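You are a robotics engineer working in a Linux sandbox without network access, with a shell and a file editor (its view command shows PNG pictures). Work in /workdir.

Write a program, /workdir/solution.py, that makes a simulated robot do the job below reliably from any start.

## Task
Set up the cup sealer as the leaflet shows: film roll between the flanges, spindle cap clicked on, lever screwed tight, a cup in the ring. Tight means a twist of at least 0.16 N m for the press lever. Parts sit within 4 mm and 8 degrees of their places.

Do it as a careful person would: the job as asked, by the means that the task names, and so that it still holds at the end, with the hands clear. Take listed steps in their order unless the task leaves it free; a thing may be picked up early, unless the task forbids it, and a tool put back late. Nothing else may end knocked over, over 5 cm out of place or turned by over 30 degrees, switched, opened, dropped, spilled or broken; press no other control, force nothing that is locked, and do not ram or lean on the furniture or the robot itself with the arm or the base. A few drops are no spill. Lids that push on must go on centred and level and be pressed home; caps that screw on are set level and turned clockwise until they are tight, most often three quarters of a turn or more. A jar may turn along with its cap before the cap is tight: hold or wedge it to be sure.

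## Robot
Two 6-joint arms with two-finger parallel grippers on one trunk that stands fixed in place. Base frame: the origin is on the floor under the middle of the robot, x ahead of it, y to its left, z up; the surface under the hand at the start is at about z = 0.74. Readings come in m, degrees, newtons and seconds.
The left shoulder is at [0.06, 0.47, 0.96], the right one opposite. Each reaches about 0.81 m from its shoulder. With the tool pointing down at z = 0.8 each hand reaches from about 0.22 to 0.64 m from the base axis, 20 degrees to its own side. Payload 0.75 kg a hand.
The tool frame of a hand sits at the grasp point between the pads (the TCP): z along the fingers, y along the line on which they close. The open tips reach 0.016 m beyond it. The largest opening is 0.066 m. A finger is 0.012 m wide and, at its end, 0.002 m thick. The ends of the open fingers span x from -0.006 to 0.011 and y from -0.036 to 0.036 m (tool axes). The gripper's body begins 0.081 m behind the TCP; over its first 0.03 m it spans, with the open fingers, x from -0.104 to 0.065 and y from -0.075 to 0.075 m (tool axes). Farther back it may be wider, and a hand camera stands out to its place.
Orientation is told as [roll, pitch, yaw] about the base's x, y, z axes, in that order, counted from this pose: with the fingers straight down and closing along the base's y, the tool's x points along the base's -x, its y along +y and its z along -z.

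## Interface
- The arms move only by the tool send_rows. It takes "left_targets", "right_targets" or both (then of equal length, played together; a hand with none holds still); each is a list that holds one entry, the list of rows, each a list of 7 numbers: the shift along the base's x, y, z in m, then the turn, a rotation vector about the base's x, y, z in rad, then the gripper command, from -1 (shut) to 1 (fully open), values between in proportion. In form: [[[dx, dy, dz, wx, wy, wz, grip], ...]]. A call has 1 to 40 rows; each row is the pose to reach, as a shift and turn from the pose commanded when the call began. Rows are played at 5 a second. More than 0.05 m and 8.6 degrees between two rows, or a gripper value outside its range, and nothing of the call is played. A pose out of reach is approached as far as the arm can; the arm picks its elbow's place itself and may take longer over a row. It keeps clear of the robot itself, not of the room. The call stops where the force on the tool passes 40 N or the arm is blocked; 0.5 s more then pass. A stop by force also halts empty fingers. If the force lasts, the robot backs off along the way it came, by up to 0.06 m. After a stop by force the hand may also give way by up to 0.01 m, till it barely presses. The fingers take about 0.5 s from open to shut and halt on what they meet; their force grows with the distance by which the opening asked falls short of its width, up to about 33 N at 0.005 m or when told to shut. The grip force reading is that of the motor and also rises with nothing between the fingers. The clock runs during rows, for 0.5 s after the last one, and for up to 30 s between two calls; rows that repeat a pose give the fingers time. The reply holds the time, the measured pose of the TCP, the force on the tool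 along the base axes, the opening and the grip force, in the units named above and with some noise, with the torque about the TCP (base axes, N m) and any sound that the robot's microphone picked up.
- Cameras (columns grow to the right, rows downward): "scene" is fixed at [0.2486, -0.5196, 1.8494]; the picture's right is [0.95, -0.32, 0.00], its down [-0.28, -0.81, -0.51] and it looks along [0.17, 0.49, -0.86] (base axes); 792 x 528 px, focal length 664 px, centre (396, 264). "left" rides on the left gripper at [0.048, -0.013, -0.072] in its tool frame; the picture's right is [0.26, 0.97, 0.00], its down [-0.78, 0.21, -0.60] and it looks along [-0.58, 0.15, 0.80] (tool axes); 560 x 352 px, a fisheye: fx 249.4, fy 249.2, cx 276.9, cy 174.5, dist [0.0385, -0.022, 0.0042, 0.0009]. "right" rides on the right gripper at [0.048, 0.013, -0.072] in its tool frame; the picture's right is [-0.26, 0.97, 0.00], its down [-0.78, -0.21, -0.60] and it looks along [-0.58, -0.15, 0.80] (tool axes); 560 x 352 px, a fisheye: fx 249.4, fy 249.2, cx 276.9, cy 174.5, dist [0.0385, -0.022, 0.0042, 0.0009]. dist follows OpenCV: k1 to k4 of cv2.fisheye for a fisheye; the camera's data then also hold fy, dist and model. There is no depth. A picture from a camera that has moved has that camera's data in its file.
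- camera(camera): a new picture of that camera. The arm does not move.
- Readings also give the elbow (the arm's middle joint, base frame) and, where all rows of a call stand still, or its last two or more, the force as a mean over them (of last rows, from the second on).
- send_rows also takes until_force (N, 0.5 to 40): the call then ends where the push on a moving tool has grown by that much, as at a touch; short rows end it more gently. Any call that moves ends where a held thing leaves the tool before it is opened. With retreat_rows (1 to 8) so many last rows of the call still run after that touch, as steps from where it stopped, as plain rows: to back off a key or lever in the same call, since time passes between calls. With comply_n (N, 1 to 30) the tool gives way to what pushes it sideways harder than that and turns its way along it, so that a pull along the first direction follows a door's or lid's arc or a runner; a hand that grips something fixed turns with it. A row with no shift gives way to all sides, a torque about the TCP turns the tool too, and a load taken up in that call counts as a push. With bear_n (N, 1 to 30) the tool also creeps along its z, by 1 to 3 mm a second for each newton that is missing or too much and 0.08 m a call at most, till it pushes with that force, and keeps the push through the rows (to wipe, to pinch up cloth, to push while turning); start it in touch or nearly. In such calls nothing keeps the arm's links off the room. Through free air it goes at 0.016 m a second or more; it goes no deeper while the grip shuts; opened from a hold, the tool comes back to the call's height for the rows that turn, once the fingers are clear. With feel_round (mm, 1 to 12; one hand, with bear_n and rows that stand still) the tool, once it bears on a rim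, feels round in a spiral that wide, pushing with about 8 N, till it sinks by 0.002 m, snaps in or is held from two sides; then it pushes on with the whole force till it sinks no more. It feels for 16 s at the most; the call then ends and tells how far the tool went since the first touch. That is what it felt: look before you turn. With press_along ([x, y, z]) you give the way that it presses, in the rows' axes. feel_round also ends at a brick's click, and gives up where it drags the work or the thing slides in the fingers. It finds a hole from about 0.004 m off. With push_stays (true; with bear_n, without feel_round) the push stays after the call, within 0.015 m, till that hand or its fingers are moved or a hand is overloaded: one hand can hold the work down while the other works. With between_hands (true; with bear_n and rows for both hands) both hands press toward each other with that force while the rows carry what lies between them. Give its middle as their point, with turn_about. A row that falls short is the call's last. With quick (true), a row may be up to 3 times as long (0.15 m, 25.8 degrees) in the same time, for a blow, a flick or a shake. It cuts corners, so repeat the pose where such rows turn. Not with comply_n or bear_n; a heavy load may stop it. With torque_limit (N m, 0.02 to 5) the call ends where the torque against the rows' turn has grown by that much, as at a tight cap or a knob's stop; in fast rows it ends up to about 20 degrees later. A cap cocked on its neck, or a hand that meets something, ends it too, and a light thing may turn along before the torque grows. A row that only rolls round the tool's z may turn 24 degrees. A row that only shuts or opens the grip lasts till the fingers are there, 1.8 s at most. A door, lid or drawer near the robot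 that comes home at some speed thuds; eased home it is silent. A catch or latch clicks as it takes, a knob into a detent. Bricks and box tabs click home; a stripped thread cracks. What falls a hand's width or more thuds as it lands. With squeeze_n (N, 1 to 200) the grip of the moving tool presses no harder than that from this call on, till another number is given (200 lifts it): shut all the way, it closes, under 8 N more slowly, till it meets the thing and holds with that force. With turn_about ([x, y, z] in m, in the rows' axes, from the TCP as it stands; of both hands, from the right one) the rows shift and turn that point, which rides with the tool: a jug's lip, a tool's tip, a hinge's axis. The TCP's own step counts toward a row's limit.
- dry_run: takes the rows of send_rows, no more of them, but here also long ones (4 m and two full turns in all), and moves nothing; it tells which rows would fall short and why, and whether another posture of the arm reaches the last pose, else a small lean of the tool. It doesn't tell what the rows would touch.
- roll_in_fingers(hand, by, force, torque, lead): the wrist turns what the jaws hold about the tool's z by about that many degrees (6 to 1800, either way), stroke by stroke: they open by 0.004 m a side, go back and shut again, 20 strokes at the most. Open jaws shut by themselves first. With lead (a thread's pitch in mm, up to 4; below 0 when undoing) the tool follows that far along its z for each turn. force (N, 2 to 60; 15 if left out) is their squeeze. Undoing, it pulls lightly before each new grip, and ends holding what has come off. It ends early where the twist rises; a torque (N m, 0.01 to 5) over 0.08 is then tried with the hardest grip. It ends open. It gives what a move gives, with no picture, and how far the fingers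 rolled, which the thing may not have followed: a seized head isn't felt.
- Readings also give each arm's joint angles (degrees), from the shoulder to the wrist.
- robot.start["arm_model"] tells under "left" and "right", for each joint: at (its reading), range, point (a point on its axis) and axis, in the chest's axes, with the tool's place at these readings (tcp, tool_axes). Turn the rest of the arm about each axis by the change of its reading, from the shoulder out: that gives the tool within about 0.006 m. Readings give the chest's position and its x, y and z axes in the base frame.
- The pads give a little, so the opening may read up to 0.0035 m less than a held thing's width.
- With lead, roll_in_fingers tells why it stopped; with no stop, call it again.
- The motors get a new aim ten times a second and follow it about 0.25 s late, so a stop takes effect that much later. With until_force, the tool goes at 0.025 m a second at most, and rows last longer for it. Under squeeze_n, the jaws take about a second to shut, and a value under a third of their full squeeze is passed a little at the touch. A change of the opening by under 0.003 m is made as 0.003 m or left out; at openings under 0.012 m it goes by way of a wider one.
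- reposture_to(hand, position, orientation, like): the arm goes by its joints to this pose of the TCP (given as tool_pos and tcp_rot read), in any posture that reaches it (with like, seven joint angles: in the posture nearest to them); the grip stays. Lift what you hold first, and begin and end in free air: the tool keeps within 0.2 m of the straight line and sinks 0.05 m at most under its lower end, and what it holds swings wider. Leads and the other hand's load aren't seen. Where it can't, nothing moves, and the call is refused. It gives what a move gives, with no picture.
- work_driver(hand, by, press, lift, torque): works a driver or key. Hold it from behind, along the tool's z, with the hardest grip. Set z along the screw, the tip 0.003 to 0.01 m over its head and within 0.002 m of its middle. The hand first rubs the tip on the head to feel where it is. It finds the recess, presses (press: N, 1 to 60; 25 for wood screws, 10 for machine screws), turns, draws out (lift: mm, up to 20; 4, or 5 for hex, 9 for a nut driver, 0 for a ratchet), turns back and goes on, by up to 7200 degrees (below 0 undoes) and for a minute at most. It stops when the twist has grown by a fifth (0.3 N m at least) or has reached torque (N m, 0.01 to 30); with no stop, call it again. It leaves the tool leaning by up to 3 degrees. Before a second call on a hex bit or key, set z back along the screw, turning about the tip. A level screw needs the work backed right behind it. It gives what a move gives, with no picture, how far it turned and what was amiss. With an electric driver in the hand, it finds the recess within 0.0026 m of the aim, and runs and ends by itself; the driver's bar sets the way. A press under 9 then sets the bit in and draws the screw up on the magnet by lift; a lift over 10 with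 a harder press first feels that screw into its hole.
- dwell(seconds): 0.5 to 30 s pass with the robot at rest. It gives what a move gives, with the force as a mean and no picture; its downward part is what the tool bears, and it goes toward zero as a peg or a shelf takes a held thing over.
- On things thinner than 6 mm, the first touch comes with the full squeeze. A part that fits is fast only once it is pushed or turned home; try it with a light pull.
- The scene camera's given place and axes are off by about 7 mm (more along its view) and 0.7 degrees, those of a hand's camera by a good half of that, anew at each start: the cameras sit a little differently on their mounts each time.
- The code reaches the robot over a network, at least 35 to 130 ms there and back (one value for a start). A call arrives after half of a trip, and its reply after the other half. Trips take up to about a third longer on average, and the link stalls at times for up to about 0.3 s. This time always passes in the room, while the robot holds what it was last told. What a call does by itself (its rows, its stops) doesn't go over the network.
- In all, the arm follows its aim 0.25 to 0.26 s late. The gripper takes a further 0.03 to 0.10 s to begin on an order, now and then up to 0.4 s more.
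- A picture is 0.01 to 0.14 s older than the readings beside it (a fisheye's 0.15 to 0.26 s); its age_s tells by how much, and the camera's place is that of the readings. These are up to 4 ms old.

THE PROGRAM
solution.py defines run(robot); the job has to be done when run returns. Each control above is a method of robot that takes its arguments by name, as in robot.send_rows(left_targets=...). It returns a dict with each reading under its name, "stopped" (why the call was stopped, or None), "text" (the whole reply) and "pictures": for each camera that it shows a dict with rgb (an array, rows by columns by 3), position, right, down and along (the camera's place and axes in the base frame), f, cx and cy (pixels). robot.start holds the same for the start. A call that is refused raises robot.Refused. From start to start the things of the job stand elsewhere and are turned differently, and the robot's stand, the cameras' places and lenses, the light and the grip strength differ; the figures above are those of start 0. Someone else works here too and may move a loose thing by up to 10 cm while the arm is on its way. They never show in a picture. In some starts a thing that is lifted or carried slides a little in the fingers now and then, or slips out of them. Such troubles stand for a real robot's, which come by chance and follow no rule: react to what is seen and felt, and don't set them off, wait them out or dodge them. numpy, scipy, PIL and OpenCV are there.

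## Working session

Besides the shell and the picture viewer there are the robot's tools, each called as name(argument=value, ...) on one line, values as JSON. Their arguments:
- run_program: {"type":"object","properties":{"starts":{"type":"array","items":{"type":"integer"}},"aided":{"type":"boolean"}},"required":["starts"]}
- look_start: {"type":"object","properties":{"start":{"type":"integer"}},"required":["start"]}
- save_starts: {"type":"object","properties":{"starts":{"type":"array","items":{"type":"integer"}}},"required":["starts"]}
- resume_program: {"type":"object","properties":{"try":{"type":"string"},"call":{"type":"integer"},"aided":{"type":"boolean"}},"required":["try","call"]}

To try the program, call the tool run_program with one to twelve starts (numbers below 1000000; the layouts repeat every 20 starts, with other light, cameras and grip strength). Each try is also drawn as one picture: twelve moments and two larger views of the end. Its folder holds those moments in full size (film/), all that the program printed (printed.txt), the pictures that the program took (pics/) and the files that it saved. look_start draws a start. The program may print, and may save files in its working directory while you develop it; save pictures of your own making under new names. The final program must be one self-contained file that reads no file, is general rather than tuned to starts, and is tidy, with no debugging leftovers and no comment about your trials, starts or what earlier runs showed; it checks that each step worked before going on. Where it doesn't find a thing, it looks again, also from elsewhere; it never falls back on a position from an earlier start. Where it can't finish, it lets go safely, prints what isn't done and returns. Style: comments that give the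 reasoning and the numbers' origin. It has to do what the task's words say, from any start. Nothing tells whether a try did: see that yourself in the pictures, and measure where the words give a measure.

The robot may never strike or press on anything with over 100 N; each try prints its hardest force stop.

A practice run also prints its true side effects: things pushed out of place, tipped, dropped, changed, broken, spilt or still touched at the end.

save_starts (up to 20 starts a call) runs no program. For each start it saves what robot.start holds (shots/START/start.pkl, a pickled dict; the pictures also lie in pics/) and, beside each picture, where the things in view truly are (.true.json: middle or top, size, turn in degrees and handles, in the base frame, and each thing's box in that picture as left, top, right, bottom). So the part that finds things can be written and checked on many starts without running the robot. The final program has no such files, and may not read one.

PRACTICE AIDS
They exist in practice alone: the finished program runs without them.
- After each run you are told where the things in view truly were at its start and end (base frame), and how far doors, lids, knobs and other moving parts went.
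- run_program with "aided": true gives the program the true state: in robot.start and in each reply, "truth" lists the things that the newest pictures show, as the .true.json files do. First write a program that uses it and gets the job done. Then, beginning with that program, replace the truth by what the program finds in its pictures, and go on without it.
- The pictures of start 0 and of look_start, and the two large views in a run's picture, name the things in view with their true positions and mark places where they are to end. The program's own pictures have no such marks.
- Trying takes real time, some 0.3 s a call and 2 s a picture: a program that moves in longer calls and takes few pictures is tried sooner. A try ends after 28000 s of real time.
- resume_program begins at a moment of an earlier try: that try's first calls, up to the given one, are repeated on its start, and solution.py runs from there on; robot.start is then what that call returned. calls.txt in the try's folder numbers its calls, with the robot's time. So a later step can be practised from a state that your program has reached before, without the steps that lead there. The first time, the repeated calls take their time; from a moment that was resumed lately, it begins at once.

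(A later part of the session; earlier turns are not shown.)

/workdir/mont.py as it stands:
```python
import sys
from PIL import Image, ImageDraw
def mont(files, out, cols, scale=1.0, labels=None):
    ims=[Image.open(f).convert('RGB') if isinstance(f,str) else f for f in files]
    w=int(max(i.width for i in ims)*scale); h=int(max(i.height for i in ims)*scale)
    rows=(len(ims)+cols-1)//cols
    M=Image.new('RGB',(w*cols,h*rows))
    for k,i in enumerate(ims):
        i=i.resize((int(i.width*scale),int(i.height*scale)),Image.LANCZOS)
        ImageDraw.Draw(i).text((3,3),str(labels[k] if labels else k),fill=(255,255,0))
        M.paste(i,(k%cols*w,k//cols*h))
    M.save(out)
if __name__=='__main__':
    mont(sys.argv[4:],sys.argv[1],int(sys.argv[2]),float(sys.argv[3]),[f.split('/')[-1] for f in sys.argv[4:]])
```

View /workdir/tmp/m1.png

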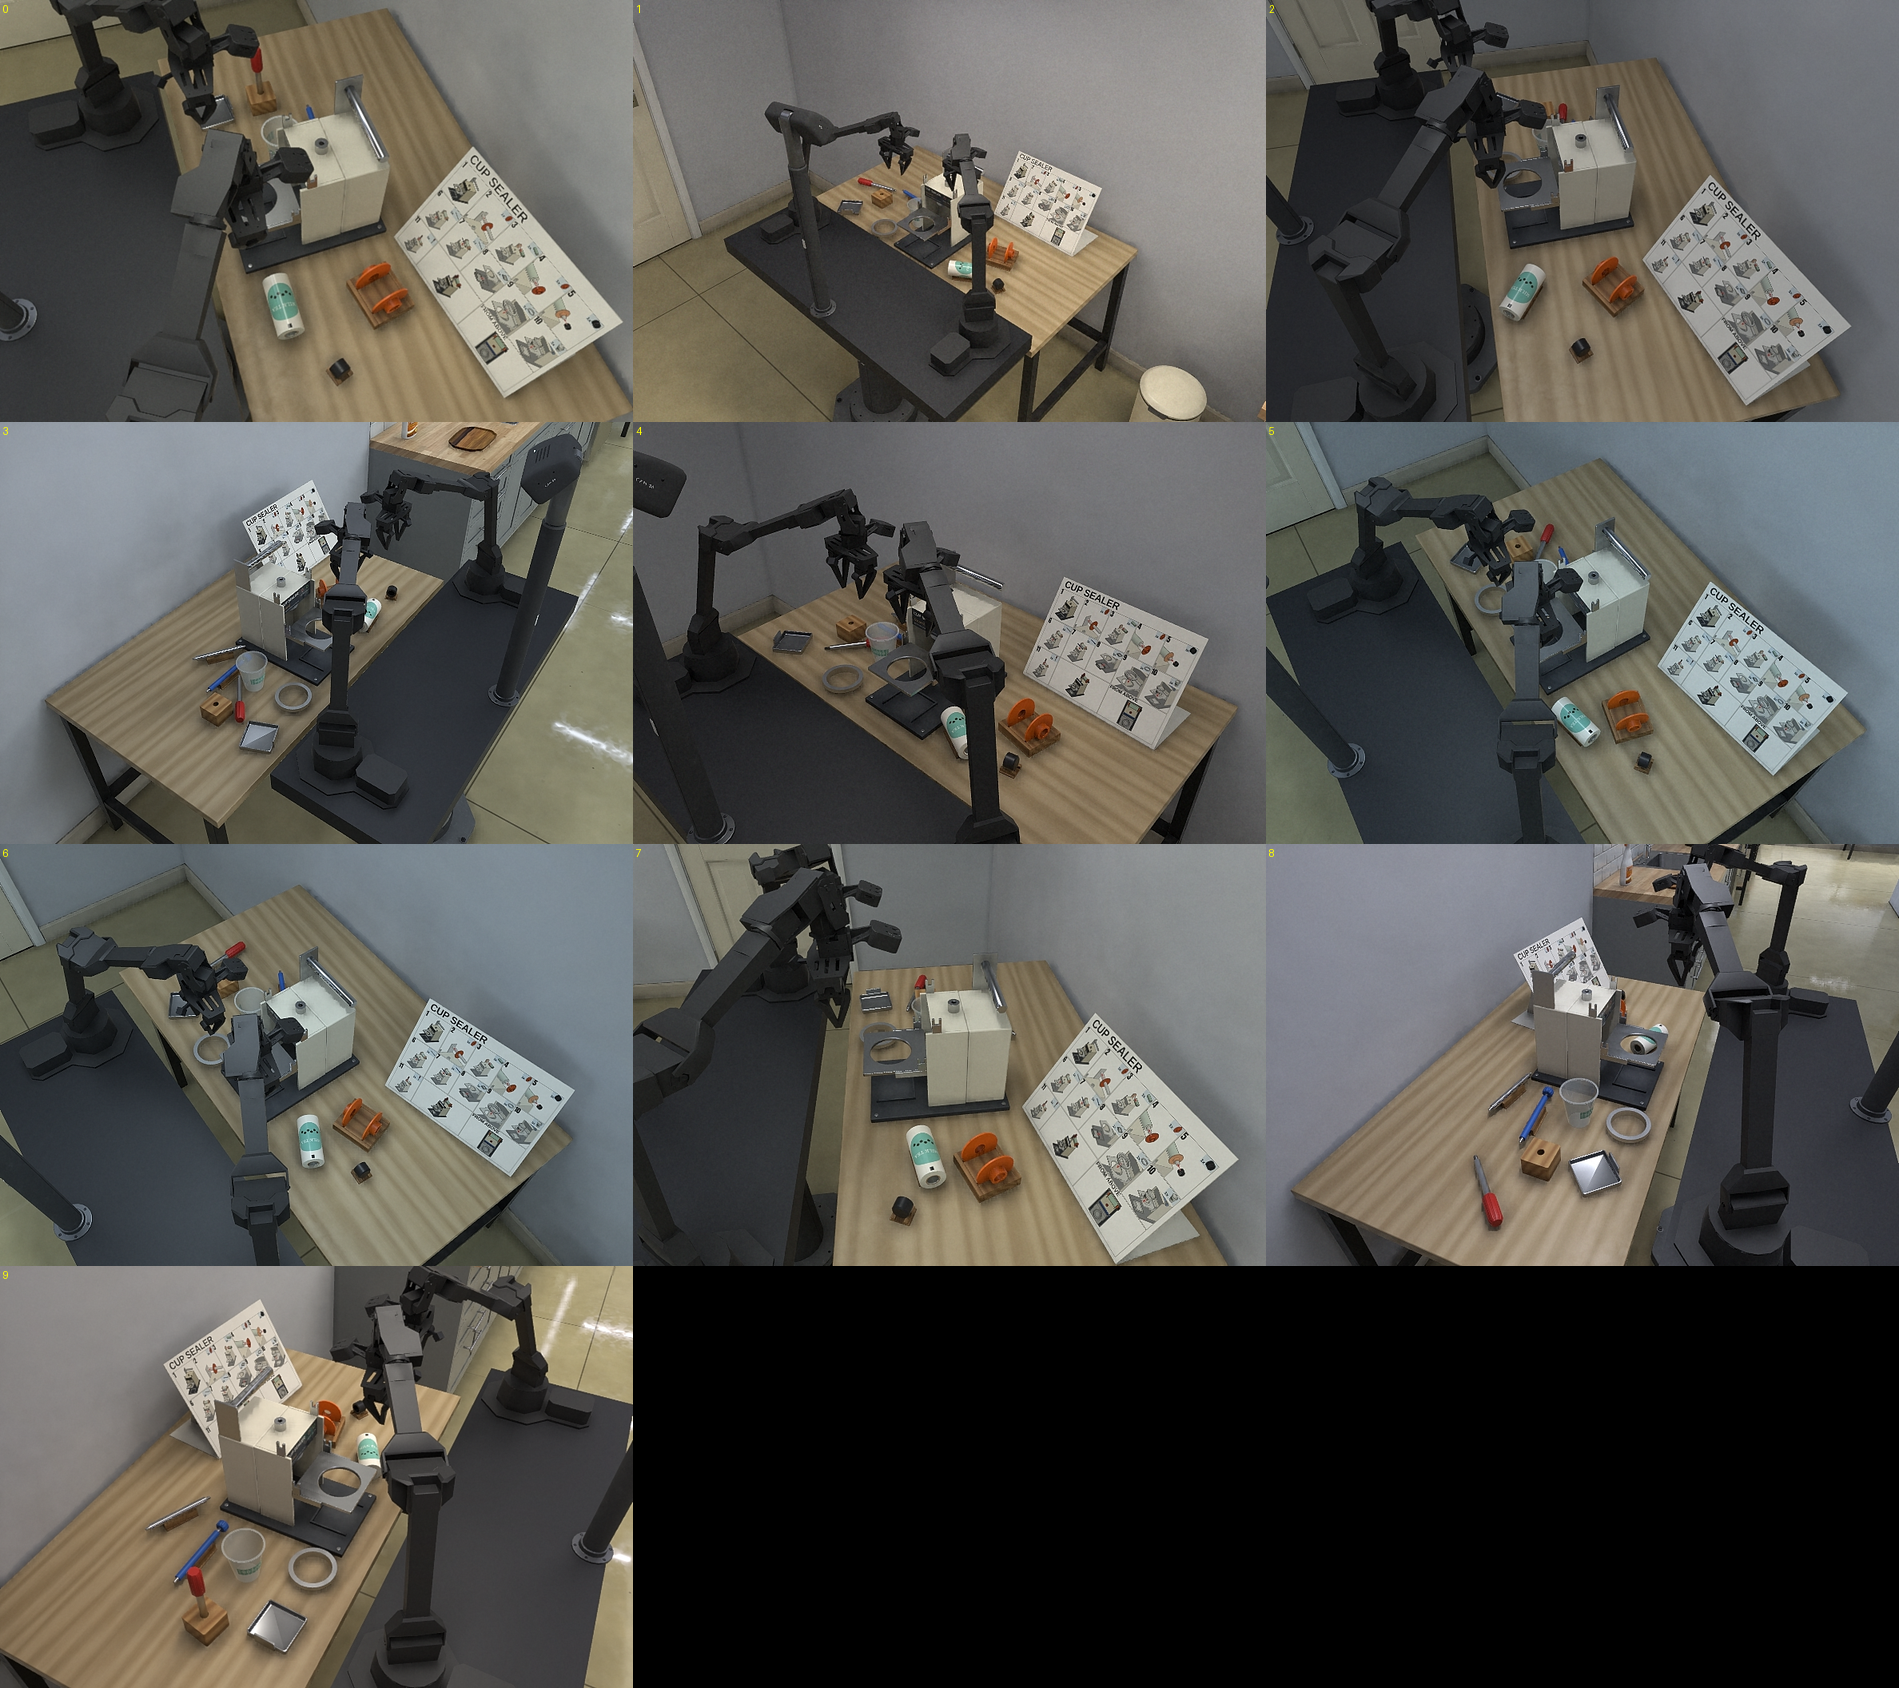

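View /workdir/tmp/m2.png

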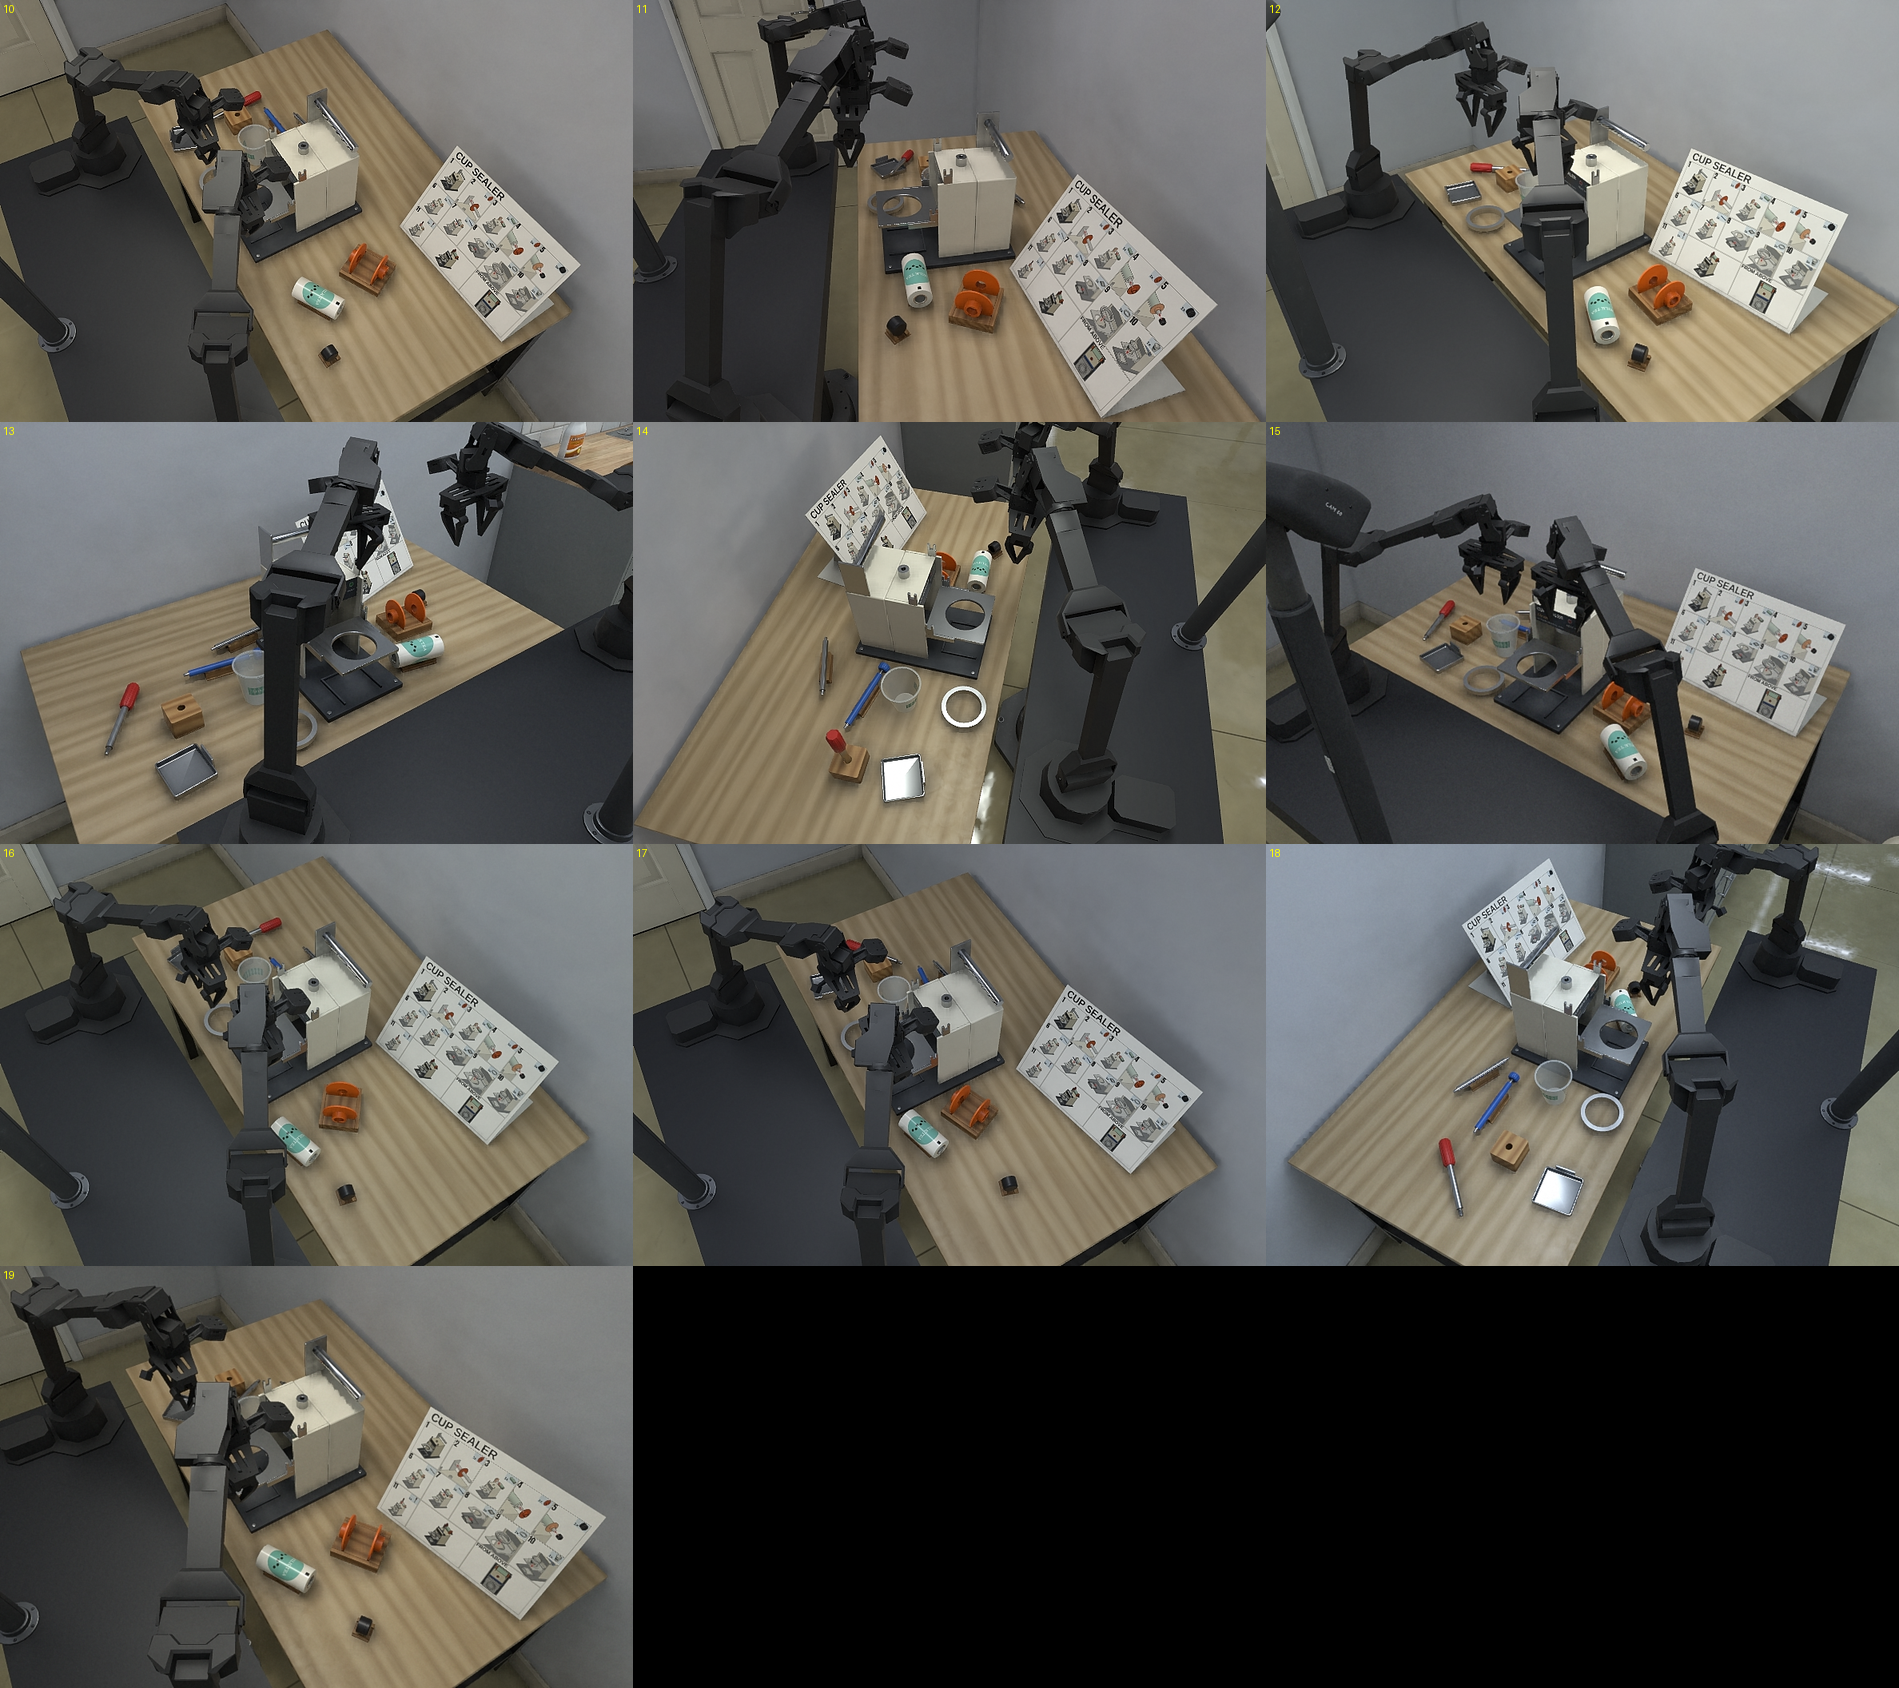

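```bash
cd /workdir; python3 -c "
from PIL import Image
i=Image.open('shots/11/pics/000_scene.png').crop((460,200,760,528)).resize((1200,1312),Image.LANCZOS).save('tmp/a.png')
"
```

```text
(no output)
```

View /workdir/tmp/a.png

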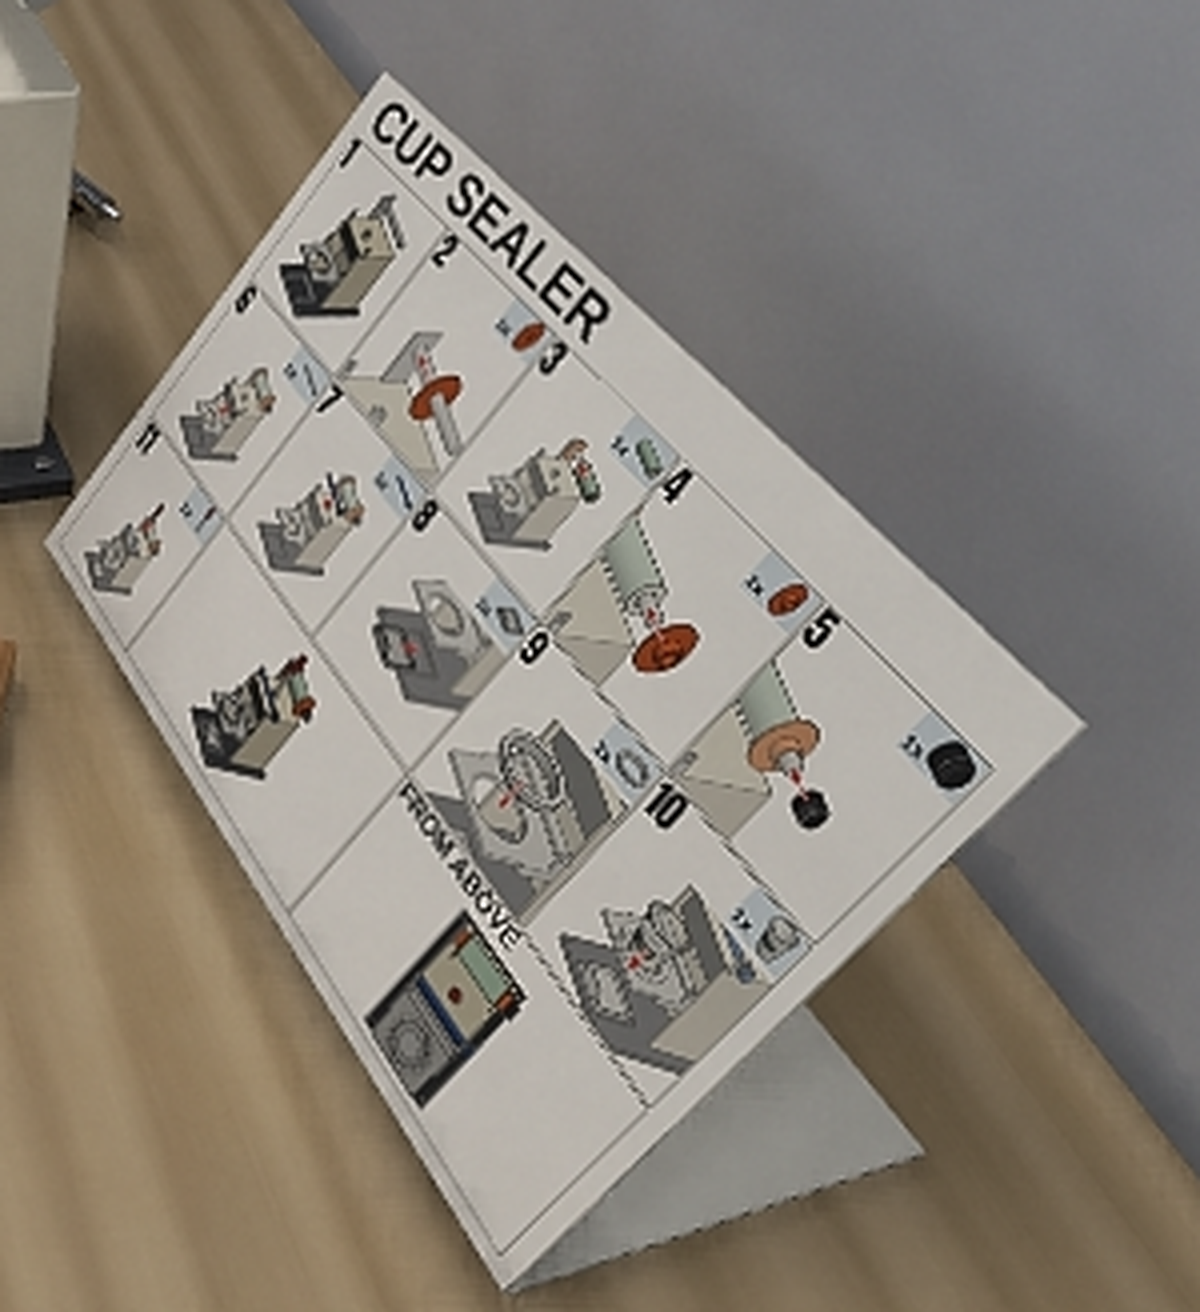

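```bash
cd /workdir; pip list 2>/dev/null | head -40; which gcc g++ cc clang
cat > kin.py <<'E'
import numpy as np, pickle
from scipy.spatial.transform import Rotation as Rot
d=pickle.load(open('/workdir/shots/0/start.pkl','rb'))
for h in ('left','right'):
    m=d['arm_model'][h]
    at=np.radians(m['at']); P=np.array(m['point']); A=np.array(m['axis'])
    # bring back to zero
    T=np.eye(4)
    pts=[];axs=[]
    for i in range(7):
        if i==2: continue
        p=T[:3,:3]@P[i]+T[:3,3]; a=T[:3,:3]@A[i]; a/=np.linalg.norm(a)
        pts.append(p);axs.append(a)
        R=Rot.from_rotvec(-a*at[i]).as_matrix()
        M=np.eye(4);M[:3,:3]=R;M[:3,3]=p-R@p
        T=M@T
    print(h); print(np.round(pts,4)); print(np.round(axs,3)); print(np.round(T[:3,:3]@m['tcp']+T[:3,3],4)); print(np.round(T[:3,:3]@np.array(m['tool_axes']).T,3))
E
python3 kin.py
```

```text
left
[[ 0.06    0.47   -0.0481]
 [ 0.06    0.47    0.    ]
 [ 0.1195  0.47    0.3   ]
 [ 0.1195  0.47    0.5   ]
 [ 0.1195  0.47    0.6   ]
 [ 0.1195  0.47    0.7047]]
[[ 0.  0. -1.]
 [ 0.  1.  0.]
 [ 0.  1. -0.]
 [ 0. -0. -1.]
 [ 0.  1.  0.]
 [ 0. -0. -1.]]
[0.1195 0.47   0.7997]
[[ 1.     0.001 -0.001]
 [-0.001  1.     0.   ]
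 [ 0.001 -0.     1.   ]]
right
[[ 0.06   -0.47   -0.048 ]
 [ 0.06   -0.47    0.    ]
 [ 0.1195 -0.47    0.3   ]
 [ 0.1195 -0.47    0.5   ]
 [ 0.1195 -0.47    0.6   ]
 [ 0.1194 -0.47    0.7049]]
[[ 0.  0.  1.]
 [ 0.  1.  0.]
 [ 0.  1. -0.]
 [-0. -0.  1.]
 [ 0.  1. -0.]
 [-0.  0.  1.]]
[ 0.1194 -0.47    0.7999]
[[ 1.    -0.001 -0.001]
 [ 0.001  1.    -0.   ]
 [ 0.001  0.     1.   ]]which: no gcc in (/usr/local/sbin:/usr/local/bin:/usr/sbin:/usr/bin:/sbin:/bin)
which: no g++ in (/usr/local/sbin:/usr/local/bin:/usr/sbin:/usr/bin:/sbin:/bin)
which: no cc in (/usr/local/sbin:/usr/local/bin:/usr/sbin:/usr/bin:/sbin:/bin)
which: no clang in (/usr/local/sbin:/usr/local/bin:/usr/sbin:/usr/bin:/sbin:/bin)
```

```bash
cd /workdir; python3 -c "
import numpy,scipy,cv2,PIL
print(numpy.__version__,scipy.__version__,cv2.__version__,PIL.__version__)
import pkgutil
print([m.name for m in pkgutil.iter_modules() if 'site-packages' in str(m.module_finder)])
"
cat > t.py <<'E'
import json,numpy as np
c=json.load(open('shots/0/pics/000_scene.json'))
def ray(u,v): return np.array(c['along'])+np.array(c['right'])*(u-c['cx'])/c['f']+np.array(c['down'])*(v-c['cy'])/c['f']
def at(u,v,z):
    r=ray(u,v);p=np.array(c['position']);return p+r*(z-p[2])/r[2]
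print(at(493,297,.74),at(630,497,.74))
for z in (.9,.95,1.0): print(z,at(591,185,z),at(779,402,z))
print('base',at(307,340,.74),at(483,288,.74))
for z in (.93,.95,.97,1.0): print(z,at(376,238,z),at(487,205,z),at(402,180,z),at(480,197,z),at(435,113,z))
print(at(378,306,.752),at(472,277,.752))
E
python3 t.py
```

```text
2.3.5 1.16.1 4.12.0 12.3.0
['OpenGL', 'PIL', 'absl', 'etils', 'fsspec', 'glfw', 'importlib_resources', 'mujoco', 'numpy', 'scipy', 'typing_extensions', 'zipp']
[ 0.61385865 -0.0193626   0.74      ] [ 0.67849575 -0.4265387   0.74      ]
0.9 [0.81737866 0.0611719  0.9       ] [ 0.89255341 -0.39117318  0.9       ]
0.95 [0.78742402 0.03058564 0.95      ] [ 0.85863971 -0.39793676  0.95      ]
1.0 [ 7.57469381e-01 -6.15571054e-07  1.00000000e+00] [ 0.824726   -0.40470034  1.        ]
base [0.25816843 0.00870698 0.74      ] [0.60349864 0.00470896 0.74      ]
0.93 [0.41199926 0.05932367 0.93      ] [0.61174742 0.06187214 0.93      ] [0.49234405 0.15956798 0.93      ] [0.60698223 0.08138387 0.93      ] [0.6025089  0.28868424 0.93      ]
0.95 [0.40844478 0.04673016 0.95      ] [0.60384776 0.04922319 0.95      ] [0.48704181 0.14479382 0.95      ] [0.59918623 0.06831048 0.95      ] [0.59481021 0.27110138 0.95      ]
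0.97 [0.40489031 0.03413665 0.97      ] [0.5959481  0.03657424 0.97      ] [0.48173957 0.13001967 0.97      ] [0.59139022 0.05523709 0.97      ] [0.58711151 0.25351852 0.97      ]
1.0 [0.39955859 0.01524639 1.        ] [0.58409861 0.01760082 1.        ] [0.4737862  0.10785843 1.        ] [0.57969622 0.035627   1.        ] [0.57556347 0.22714422 1.        ]
[0.40053808 0.02695072 0.752     ] [0.58911252 0.02790515 0.752     ]
```

```bash
mkdir -p /workdir/src; cd /workdir; cat > src/base0.py <<'E'
import math, pickle, time
import numpy as np
import cv2
from scipy.spatial.transform import Rotation as Rot

DOWN = np.diag([-1.0, 1.0, -1.0])
def unit(v):
    v=np.asarray(v,float); return v/np.linalg.norm(v)
def rotv(v): return Rot.from_rotvec(v).as_matrix()
def logR(R): return Rot.from_matrix(R).as_rotvec()
def rpy(r): return Rot.from_euler('xyz', r, degrees=True).as_matrix() @ DOWN
def to_rpy(R): return Rot.from_matrix(R@DOWN.T).as_euler('xyz',degrees=True)
def pose(R,p):
    T=np.eye(4);T[:3,:3]=R;T[:3,3]=p;return T
def inv(T): return pose(T[:3,:3].T,-T[:3,:3].T@T[:3,3])
def wrap(a): return (a+np.pi)%(2*np.pi)-np.pi

SH={'left':np.array([0.06,0.47,0.96]),'right':np.array([0.06,-0.47,0.96])}
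SG={'left':-1.0,'right':1.0}
def Rz(a): c,s=math.cos(a),math.sin(a); return np.array([[c,-s,0],[s,c,0],[0,0,1.]])
def Ry(a): c,s=math.cos(a),math.sin(a); return np.array([[c,0,s],[0,1.,0],[-s,0,c]])
def Rx(a): c,s=math.cos(a),math.sin(a); return np.array([[1.,0,0],[0,c,-s],[0,s,c]])
LIM=np.radians([[-175,175],[-104,70],[2,178],[-175,175],[-105,126],[-175,175]])
def fk(side,q):
    s=SG[side]
    R=Rz(s*q[0])@Ry(q[1]); e=SH[side]+R@[0.0595,0,0.3]
    R=R@Ry(q[2]); w=e+R@[0,0,0.3]
    R=R@Rz(s*q[3])@Ry(q[4])@Rz(s*q[5])
    return pose(R,w+R@[0,0,0.1998]),e,w
def ik(side,T):
    s=SG[side]; w=T[:3,3]-T[:3,2]*0.1998-SH[side]
    a=math.atan2(w[1],w[0]); r=math.hypot(w[0],w[1]); d=math.hypot(r,w[2])
    L1=math.hypot(0.0595,0.3);L2=0.3;off=math.atan2(0.0595,0.3)
    c=(d*d-L1*L1-L2*L2)/(2*L1*L2)
    if abs(c)>1: return []
    b=math.acos(c)
    q2=math.atan2(r,w[2])-math.atan2(L2*math.sin(b),L1+L2*math.cos(b))-off
    q4=b+off
    M=(Rz(a)@Ry(q2+q4)).T@T[:3,:3]
    out=[]
    for sg in (1,-1):
        q6=sg*math.acos(np.clip(M[2,2],-1,1))
        q5=math.atan2(sg*M[1,2],sg*M[0,2]); q7=math.atan2(sg*M[2,1],-sg*M[2,0])
        q=np.array([s*a,q2,q4,s*q5,q6,s*q7])
        if np.all(q>=LIM[:,0]) and np.all(q<=LIM[:,1]): out.append(q)
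    return out

def cam_in_tool(side):
    s=1 if side=='left' else -1
    al=unit([-0.5776,0.1519*s,0.8021]); ri=unit([0.256*s,0.9667,0]); ri=unit(ri-al*(ri@al))
    return pose(np.c_[ri,np.cross(al,ri),al],[0.048,-0.013*s,-0.072])

class Hand:
    def __init__(s,robot,side):
        s.r=robot;s.side=side;s.grip=1.0
        s.take(robot.start); s.cmd=s.T.copy()
    def take(s,rep):
        s.rep=rep;k=s.side
        s.T=pose(rpy(rep[k+'_tcp_rot']),rep[k+'_tool_pos'])
        q=np.radians(rep[k+'_joint angles']); s.q=q[[0,1,3,4,5,6]]
        s.F=np.array(rep[k+'_ft_force']); s.M=np.array(rep[k+'_wrist_torque']); s.open=rep[k+'_opening']
    def rows(s,Ts,grip=None,**kw):
        if grip is not None: s.grip=grip
        rows=[list(map(float,[*(T[:3,3]-s.cmd[:3,3]),*logR(T[:3,:3]@s.cmd[:3,:3].T),s.grip])) for T in Ts]
        rep=s.r.send_rows(**{s.side+'_targets':[rows]},**kw)
        s.take(rep)
        s.cmd=Ts[-1].copy() if not rep['stopped'] else s.T.copy()
        return rep
    def move(s,T,grip=None,step=0.04,turn=7.5,hold=0,**kw):
        A=s.cmd; dp=T[:3,3]-A[:3,3]; w=logR(T[:3,:3]@A[:3,:3].T)
        n=max(1,math.ceil(np.linalg.norm(dp)/step),math.ceil(np.degrees(np.linalg.norm(w))/turn))
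        Ts=[pose(rotv(w*k/n)@A[:3,:3],A[:3,3]+dp*k/n) for k in range(1,n+1)]+[T]*hold
        for i in range(0,len(Ts),40):
            rep=s.rows(Ts[i:i+40],grip,**kw)
            if rep['stopped']: break
        return rep
    def repost(s,T,q=None):
        kw={}
        if q is not None: d=np.degrees(q); kw['like']=[float(x) for x in (d[0],d[1],0,*d[2:])]
        rep=s.r.reposture_to(hand=s.side,position=[float(x) for x in T[:3,3]],orientation=[float(x) for x in to_rpy(T[:3,:3])],**kw)
        s.take(rep); s.cmd=T.copy(); return rep

def look_pose(side,eye,target,up):
    """tool pose that puts the hand camera at eye looking at target; picture's down is opposite of up"""
    al=unit(np.subtract(target,eye)); dn=-np.asarray(up,float); dn=unit(dn-al*(dn@al))
    return pose(np.c_[np.cross(dn,al),dn,al],eye)@inv(cam_in_tool(side))
E
cat > t.py <<'E'
exec(open('src/base0.py').read())
d=pickle.load(open('shots/0/start.pkl','rb'))
for k in SH:
    q=np.radians(d[k+'_joint angles'])[[0,1,3,4,5,6]]
    T,e,w=fk(k,q); print(T.round(4),e,d[k+'_tool_pos'],to_rpy(T[:3,:3]),d[k+'_tcp_rot'],np.degrees(ik(k,T)).round(1))
    p=d['pictures'][k]; C=pose(np.c_[p['right'],p['down'],p['along']],p['position'])
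    print((inv(pose(rpy(d[k+'_tcp_rot']),d[k+'_tool_pos']))@C).round(4))
for s in range(1,6):
    d=pickle.load(open(f'shots/{s}/start.pkl','rb'))
    for k in SH:
        p=d['pictures'][k]; C=pose(np.c_[p['right'],p['down'],p['along']],p['position'])
        X=inv(pose(rpy(d[k+'_tcp_rot']),d[k+'_tool_pos']))@C
        print(s,k,X[:3,3].round(4),X[:3,2].round(4),X[:3,0].round(4),p['f'],p['fy'],p['cx'],p['cy'],p['dist'])
E
python3 t.py
```

```text
[[-1.      0.0035 -0.0053  0.2598]
 [ 0.0035  1.      0.009   0.1308]
 [ 0.0053  0.009  -0.9999  1.1692]
 [ 0.      0.      0.      1.    ]] [0.12367593 0.36189972 1.23892643] [0.2598, 0.1308, 1.1695] [ 0.51591628  0.30632161 -0.19862086] [0.5, 0.3, -0.1] [[ 59.5  13.   51.3   0.  116.3  59.3]]
[[ 2.556e-01 -7.756e-01 -5.771e-01  4.830e-02]
 [ 9.668e-01  2.050e-01  1.528e-01 -1.310e-02]
 [-2.000e-04 -5.971e-01  8.023e-01 -7.250e-02]
 [ 0.000e+00  0.000e+00  0.000e+00  1.000e+00]]
[[-1.     -0.0035 -0.0061  0.2693]
 [-0.0035  0.9999 -0.0106 -0.1089]
 [ 0.0062 -0.0105 -0.9999  1.1402]
 [ 0.      0.      0.      1.    ]] [ 0.13015447 -0.34897719  1.23197809] [0.2693, -0.1087, 1.1404] [-0.60438454  0.35316279  0.19813731] [-0.6, 0.3, 0.1] [[ 59.9  16.   52.9   0.  111.8  59.7]]
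[[-0.2549 -0.7756 -0.5774  0.0481]
 [ 0.9669 -0.2055 -0.151   0.0122]
 [-0.0016 -0.5967  0.8024 -0.0722]
 [ 0.      0.      0.      1.    ]]
1 left [ 0.0485 -0.0125 -0.0729] [-0.5767  0.1539  0.8023] [ 2.574e-01  9.663e-01 -3.000e-04] 249.4 249.2 276.9 174.5 [ 0.0385 -0.022   0.0042  0.0009]
1 right [ 0.0489  0.0127 -0.0718] [-0.5766 -0.1514  0.8029] [-2.543e-01  9.671e-01 -3.000e-04] 249.4 249.2 276.9 174.5 [ 0.0385 -0.022   0.0042  0.0009]
2 left [ 0.0483 -0.0126 -0.0725] [-0.5773  0.1522  0.8022] [2.557e-01 9.667e-01 5.000e-04] 249.4 249.2 276.9 174.5 [ 0.0385 -0.022   0.0042  0.0009]
2 right [ 0.0483  0.0128 -0.0721] [-0.5769 -0.152   0.8026] [-2.549e-01  9.669e-01 -1.000e-04] 249.4 249.2 276.9 174.5 [ 0.0385 -0.022   0.0042  0.0009]
3 left [ 0.0481 -0.0131 -0.073 ] [-0.5761  0.1525  0.8031] [0.2575 0.9663 0.0013] 249.4 249.2 276.9 174.5 [ 0.0385 -0.022   0.0042  0.0009]
3 right [ 0.0478  0.013  -0.072 ] [-0.5776 -0.1534  0.8019] [-0.2545  0.9671  0.0017] 249.4 249.2 276.9 174.5 [ 0.0385 -0.022   0.0042  0.0009]
4 left [ 0.0485 -0.0133 -0.0728] [-0.577   0.152   0.8024] [ 2.546e-01  9.671e-01 -1.000e-04] 249.4 249.2 276.9 174.5 [ 0.0385 -0.022   0.0042  0.0009]
4 right [ 0.0481  0.0126 -0.0717] [-0.5767 -0.1534  0.8024] [-2.574e-01  9.663e-01 -4.000e-04] 249.4 249.2 276.9 174.5 [ 0.0385 -0.022   0.0042  0.0009]
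5 left [ 0.0485 -0.0132 -0.0727] [-0.577   0.1516  0.8025] [0.2561 0.9666 0.0016] 249.4 249.2 276.9 174.5 [ 0.0385 -0.022   0.0042  0.0009]
5 right [ 0.0482  0.0122 -0.072 ] [-0.5766 -0.1546  0.8022] [-0.2567  0.9665  0.0017] 249.4 249.2 276.9 174.5 [ 0.0385 -0.022   0.0042  0.0009]
```

```bash
cd /workdir; cat > src/exp1.py <<'E'
def run(robot):
    R=Hand(robot,'right');L=Hand(robot,'left')
    log=[]
    def shot(h,tag):
        rep=robot.camera(camera=h.side); log.append((tag,h.side,rep)); print(len(log)-1,tag,rep['text'][:1500] if len(log)==1 else '')
    t0=time.time()
    rep=L.move(pose(rpy([0,0,0]),[0.3,0.42,1.15]),hold=2); print(rep['text']); print(rep.keys())
    a=np.array([0.614,-0.019,0.74]);b=np.array([0.678,-0.427,0.74]);u=np.array([0.145,0.021,0.26]);n=unit(np.cross(b-a,u))
    if n[0]>0:n=-n
    R.move(pose(rpy([0,0,0]),[0.4,-0.25,1.1]))
    for fu,fv in [(0.3,0.72),(0.5,0.72),(0.7,0.72),(0.88,0.72),(0.88,0.45),(0.7,0.45),(0.5,0.45),(0.3,0.45),(0.35,0.25),(0.75,0.25)]:
        t=a+(b-a)*fu+u*fv
        T=look_pose('right',t+n*0.14+[0,0,0.02 if fv<0.3 else 0],t,[0,0,-1])
        print(T[:3,3].round(3),np.degrees(ik('right',T)).round(0))
        if not ik('right',T): continue
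        rep=R.move(T,hold=2); 
        if rep['stopped']: print(rep['text'])
        shot(R,'leaf')
    R.move(pose(rpy([0,0,0]),[0.35,-0.3,1.1]))
    print('real',time.time()-t0)
    log.append(('scene','scene',robot.camera(camera='scene')))
    pickle.dump(log,open('log.pkl','wb'))
    import os; print(os.getcwd(),os.cpu_count())
E
cat src/base0.py src/exp1.py > solution.py
```

```text
(no output)
```

run_program(starts=[0], aided=true)

```text
start 0: the program ran to its end; ended at 17 s after 14 calls; force stops 0; side effects: none; picture: runs/003_start0/film.png
truly, at the start (base frame, m): orange flange middle [0.523, -0.117, 0.788], turned 100.0 degrees; orange flange middle [0.538, -0.198, 0.788], turned 100.0 degrees; film roll middle [0.317, -0.122, 0.776], turned 180.0 degrees; steel roller middle [0.639, 0.268, 0.766], turned 47.0 degrees; blue winder middle [0.543, 0.315, 0.766], turned 86.0 degrees; drip pan middle [0.302, 0.485, 0.756], turned 94.0 degrees; cup ring middle [0.308, 0.321, 0.75], turned -87.0 degrees; plastic cup middle [0.44, 0.289, 0.792], turned -103.0 degrees; spindle cap middle [0.388, -0.287, 0.768], turned -72.0 degrees; press lever middle [0.436, 0.479, 0.844], turned -91.0 degrees; roll rest middle [0.317, -0.122, 0.746], turned -91.0 degrees
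truly, at the end (base frame, m): orange flange middle [0.523, -0.117, 0.788], turned 100.0 degrees; orange flange middle [0.538, -0.198, 0.788], turned 100.0 degrees; film roll middle [0.317, -0.122, 0.776], turned 180.0 degrees; steel roller middle [0.639, 0.268, 0.766], turned 47.0 degrees; blue winder middle [0.543, 0.315, 0.766], turned 86.0 degrees; drip pan middle [0.302, 0.485, 0.756], turned 94.0 degrees; cup ring middle [0.308, 0.321, 0.75], turned -87.0 degrees; plastic cup middle [0.44, 0.289, 0.792], turned -103.0 degrees; spindle cap middle [0.388, -0.287, 0.768], turned -72.0 degrees; press lever middle [0.436, 0.479, 0.844], turned -91.0 degrees; cap rest middle [0.388, -0.287, 0.746], turned -72.0 degrees; roll rest middle [0.317, -0.122, 0.746], turned -91.0 degrees; flange rest middle [0.53, -0.158, 0.753], turned -80.0 degrees; lever block middle [0.436, 0.478, 0.765], turned -91.0 degrees
time: 2.6
left_tool_pos: [0.3012, 0.4212, 1.1518]
left_tcp_rot: [-0.6, 0.8, 0.2]
left_ft_force: [3.0, -1.3, 3.2]
left_mean force: [4.48, -1.35, 4.56]
left_wrist_torque: [0.05, 0.09, 0.04]
left_opening: 0.0659
left_finger_force: 0.0
left_joint angles: [10.9, -18.4, 0.0, 91.3, 0.8, 107.8, 11.2]
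left_elbow: [0.022, 0.4771, 1.263]
right_tool_pos: [0.269, -0.1091, 1.1408]
right_tcp_rot: [-0.6, 0.4, 0.1]
right_ft_force: [-2.1, -4.3, -4.5]
right_mean force: [-2.81, -4.26, -4.65]
right_wrist_torque: [0.13, -0.11, -0.01]
right_opening: 0.0659
right_finger_force: 0.0
right_joint angles: [59.9, 16.0, 0.0, 52.8, 0.1, 112.0, 59.7]
right_elbow: [0.13, -0.349, 1.2322]
left joints allow a turn about the tool's z of: [180.0, -160.0]
chest position: [-0.0, 0.0001, 0.96]
chest axes: [[1.0, 0.0, 0.0], [0.0, 1.0, 0.0], [0.0, 0.0, 1.0]]
dict_keys(['stopped', 'text', 'time', 'left_tool_pos', 'left_tcp_rot', 'left_ft_force', 'left_mean force', 'left_wrist_torque', 'left_opening', 'left_finger_force', 'left_joint angles', 'left_elbow', 'right_tool_pos', 'right_tcp_rot', 'right_ft_force', 'right_mean force', 'right_wrist_torque', 'right_opening', 'right_finger_force', 'right_joint angles', 'right_elbow', "left joints allow a turn about the tool's z of", 'chest position', 'chest axes', 'truth', 'pictures'])
[ 0.691 -0.134  0.95 ] []
[ 0.704 -0.216  0.95 ] []
[ 0.717 -0.297  0.95 ] []
[ 0.728 -0.371  0.95 ] []
[ 0.689 -0.376  0.88 ] [[  8.  47.  54.   0.  55. -15.]]
0 leaf taken
[ 0.677 -0.303  0.88 ] [[16. 48. 52. -4. 56. -6.]]
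1 leaf 
[ 0.665 -0.221  0.88 ] [[24. 54. 42. -7. 62.  3.]]
2 leaf 
[ 0.652 -0.14   0.88 ] []
[ 0.62  -0.165  0.84 ] [[  31.   58.   40.   -7.   66.    9.]
 [  31.   58.   40.  173.  -66. -171.]]
3 leaf 
[ 0.646 -0.328  0.84 ] [[14. 46. 62. -2. 55. -9.]]
4 leaf 
real 9.21037745475769
/workdir/runs/003_start0 2
```

```bash
cd /workdir; ls -R runs/003_start0 | head -80; cat runs/003_start0/calls.txt | cut -c1-200
```

```text
runs/003_start0:
calls.txt
film
film.png
log.pkl
pics
printed.txt
solution.py

runs/003_start0/film:
00_0s.png
01_0s.png
02_7s.png
03_7s.png
04_7s.png
05_14s.png
06_14s.png
07_16s.png
08_16s.png
09_16s.png
10_17s.png
11_17s.png

runs/003_start0/pics:
000_left.json
000_left.png
000_right.json
000_right.png
000_scene.json
000_scene.png
005_right.json
005_right.png
007_right.json
007_right.png
009_right.json
009_right.png
011_right.json
011_right.png
014_right.json
014_right.png
016_scene.json
016_scene.png
1 2.6 s send_rows
2 4.2 s send_rows
3 7.1 s send_rows
4 7.2 s camera
5 8.5 s send_rows
6 8.6 s camera
7 10.2 s send_rows
8 10.2 s camera
9 11.8 s send_rows
10 11.8 s camera
11 13.8 s send_rows
12 13.9 s camera
13 16.4 s send_rows
14 16.5 s camera
```

View /workdir/runs/003_start0/film.png

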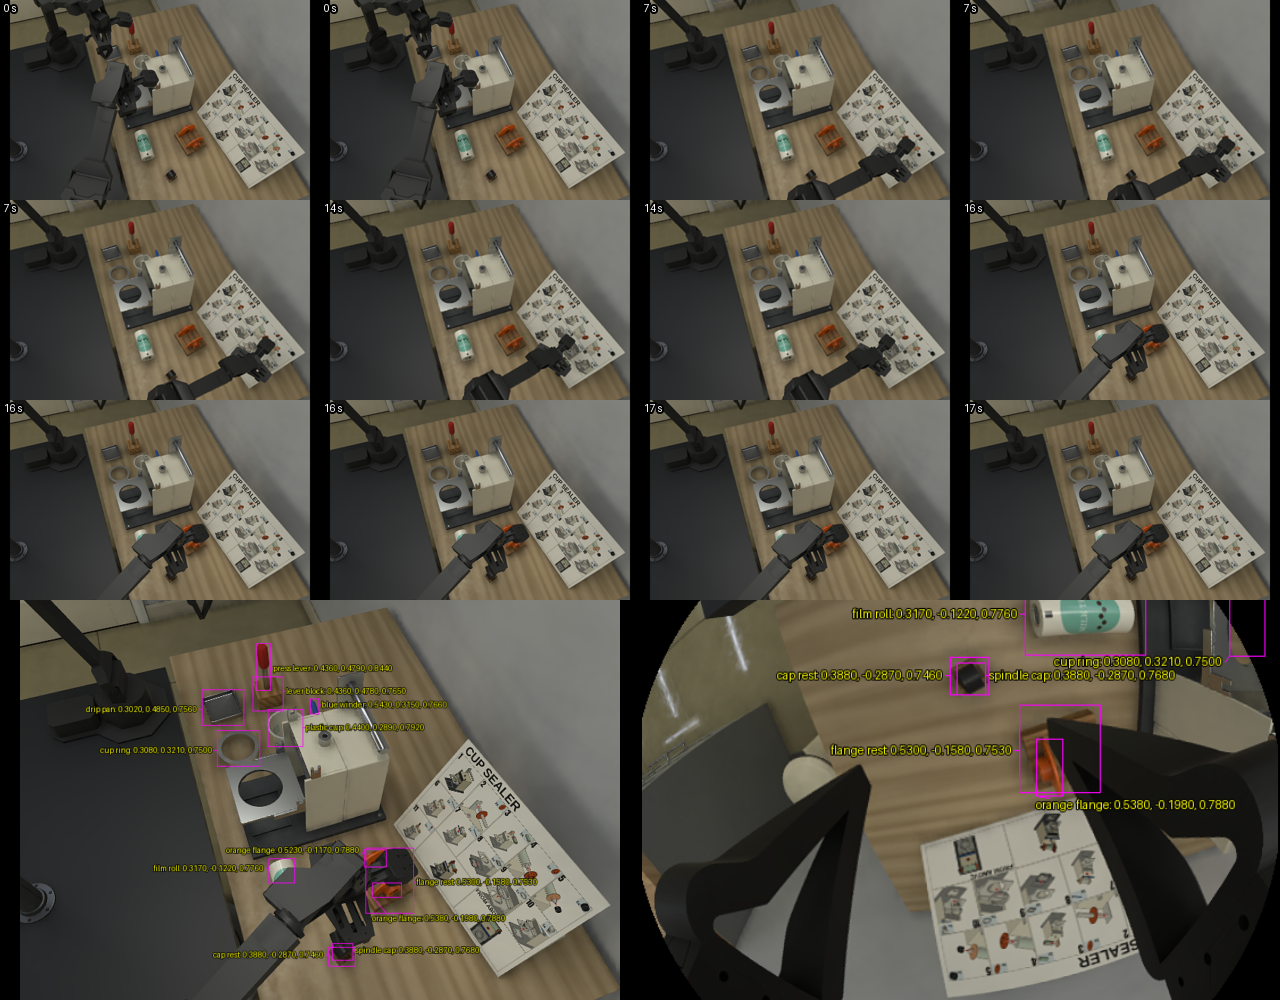

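```bash
cd /workdir; python3 -c "
from mont import *
ims=[Image.open('runs/003_start0/pics/%03d_right.png'%i).rotate(180).crop((40,0,520,352)) for i in (5,7,9,11,14)]
mont(ims,'tmp/a.png',2,2.0)
"
```

```text
(no output)
```

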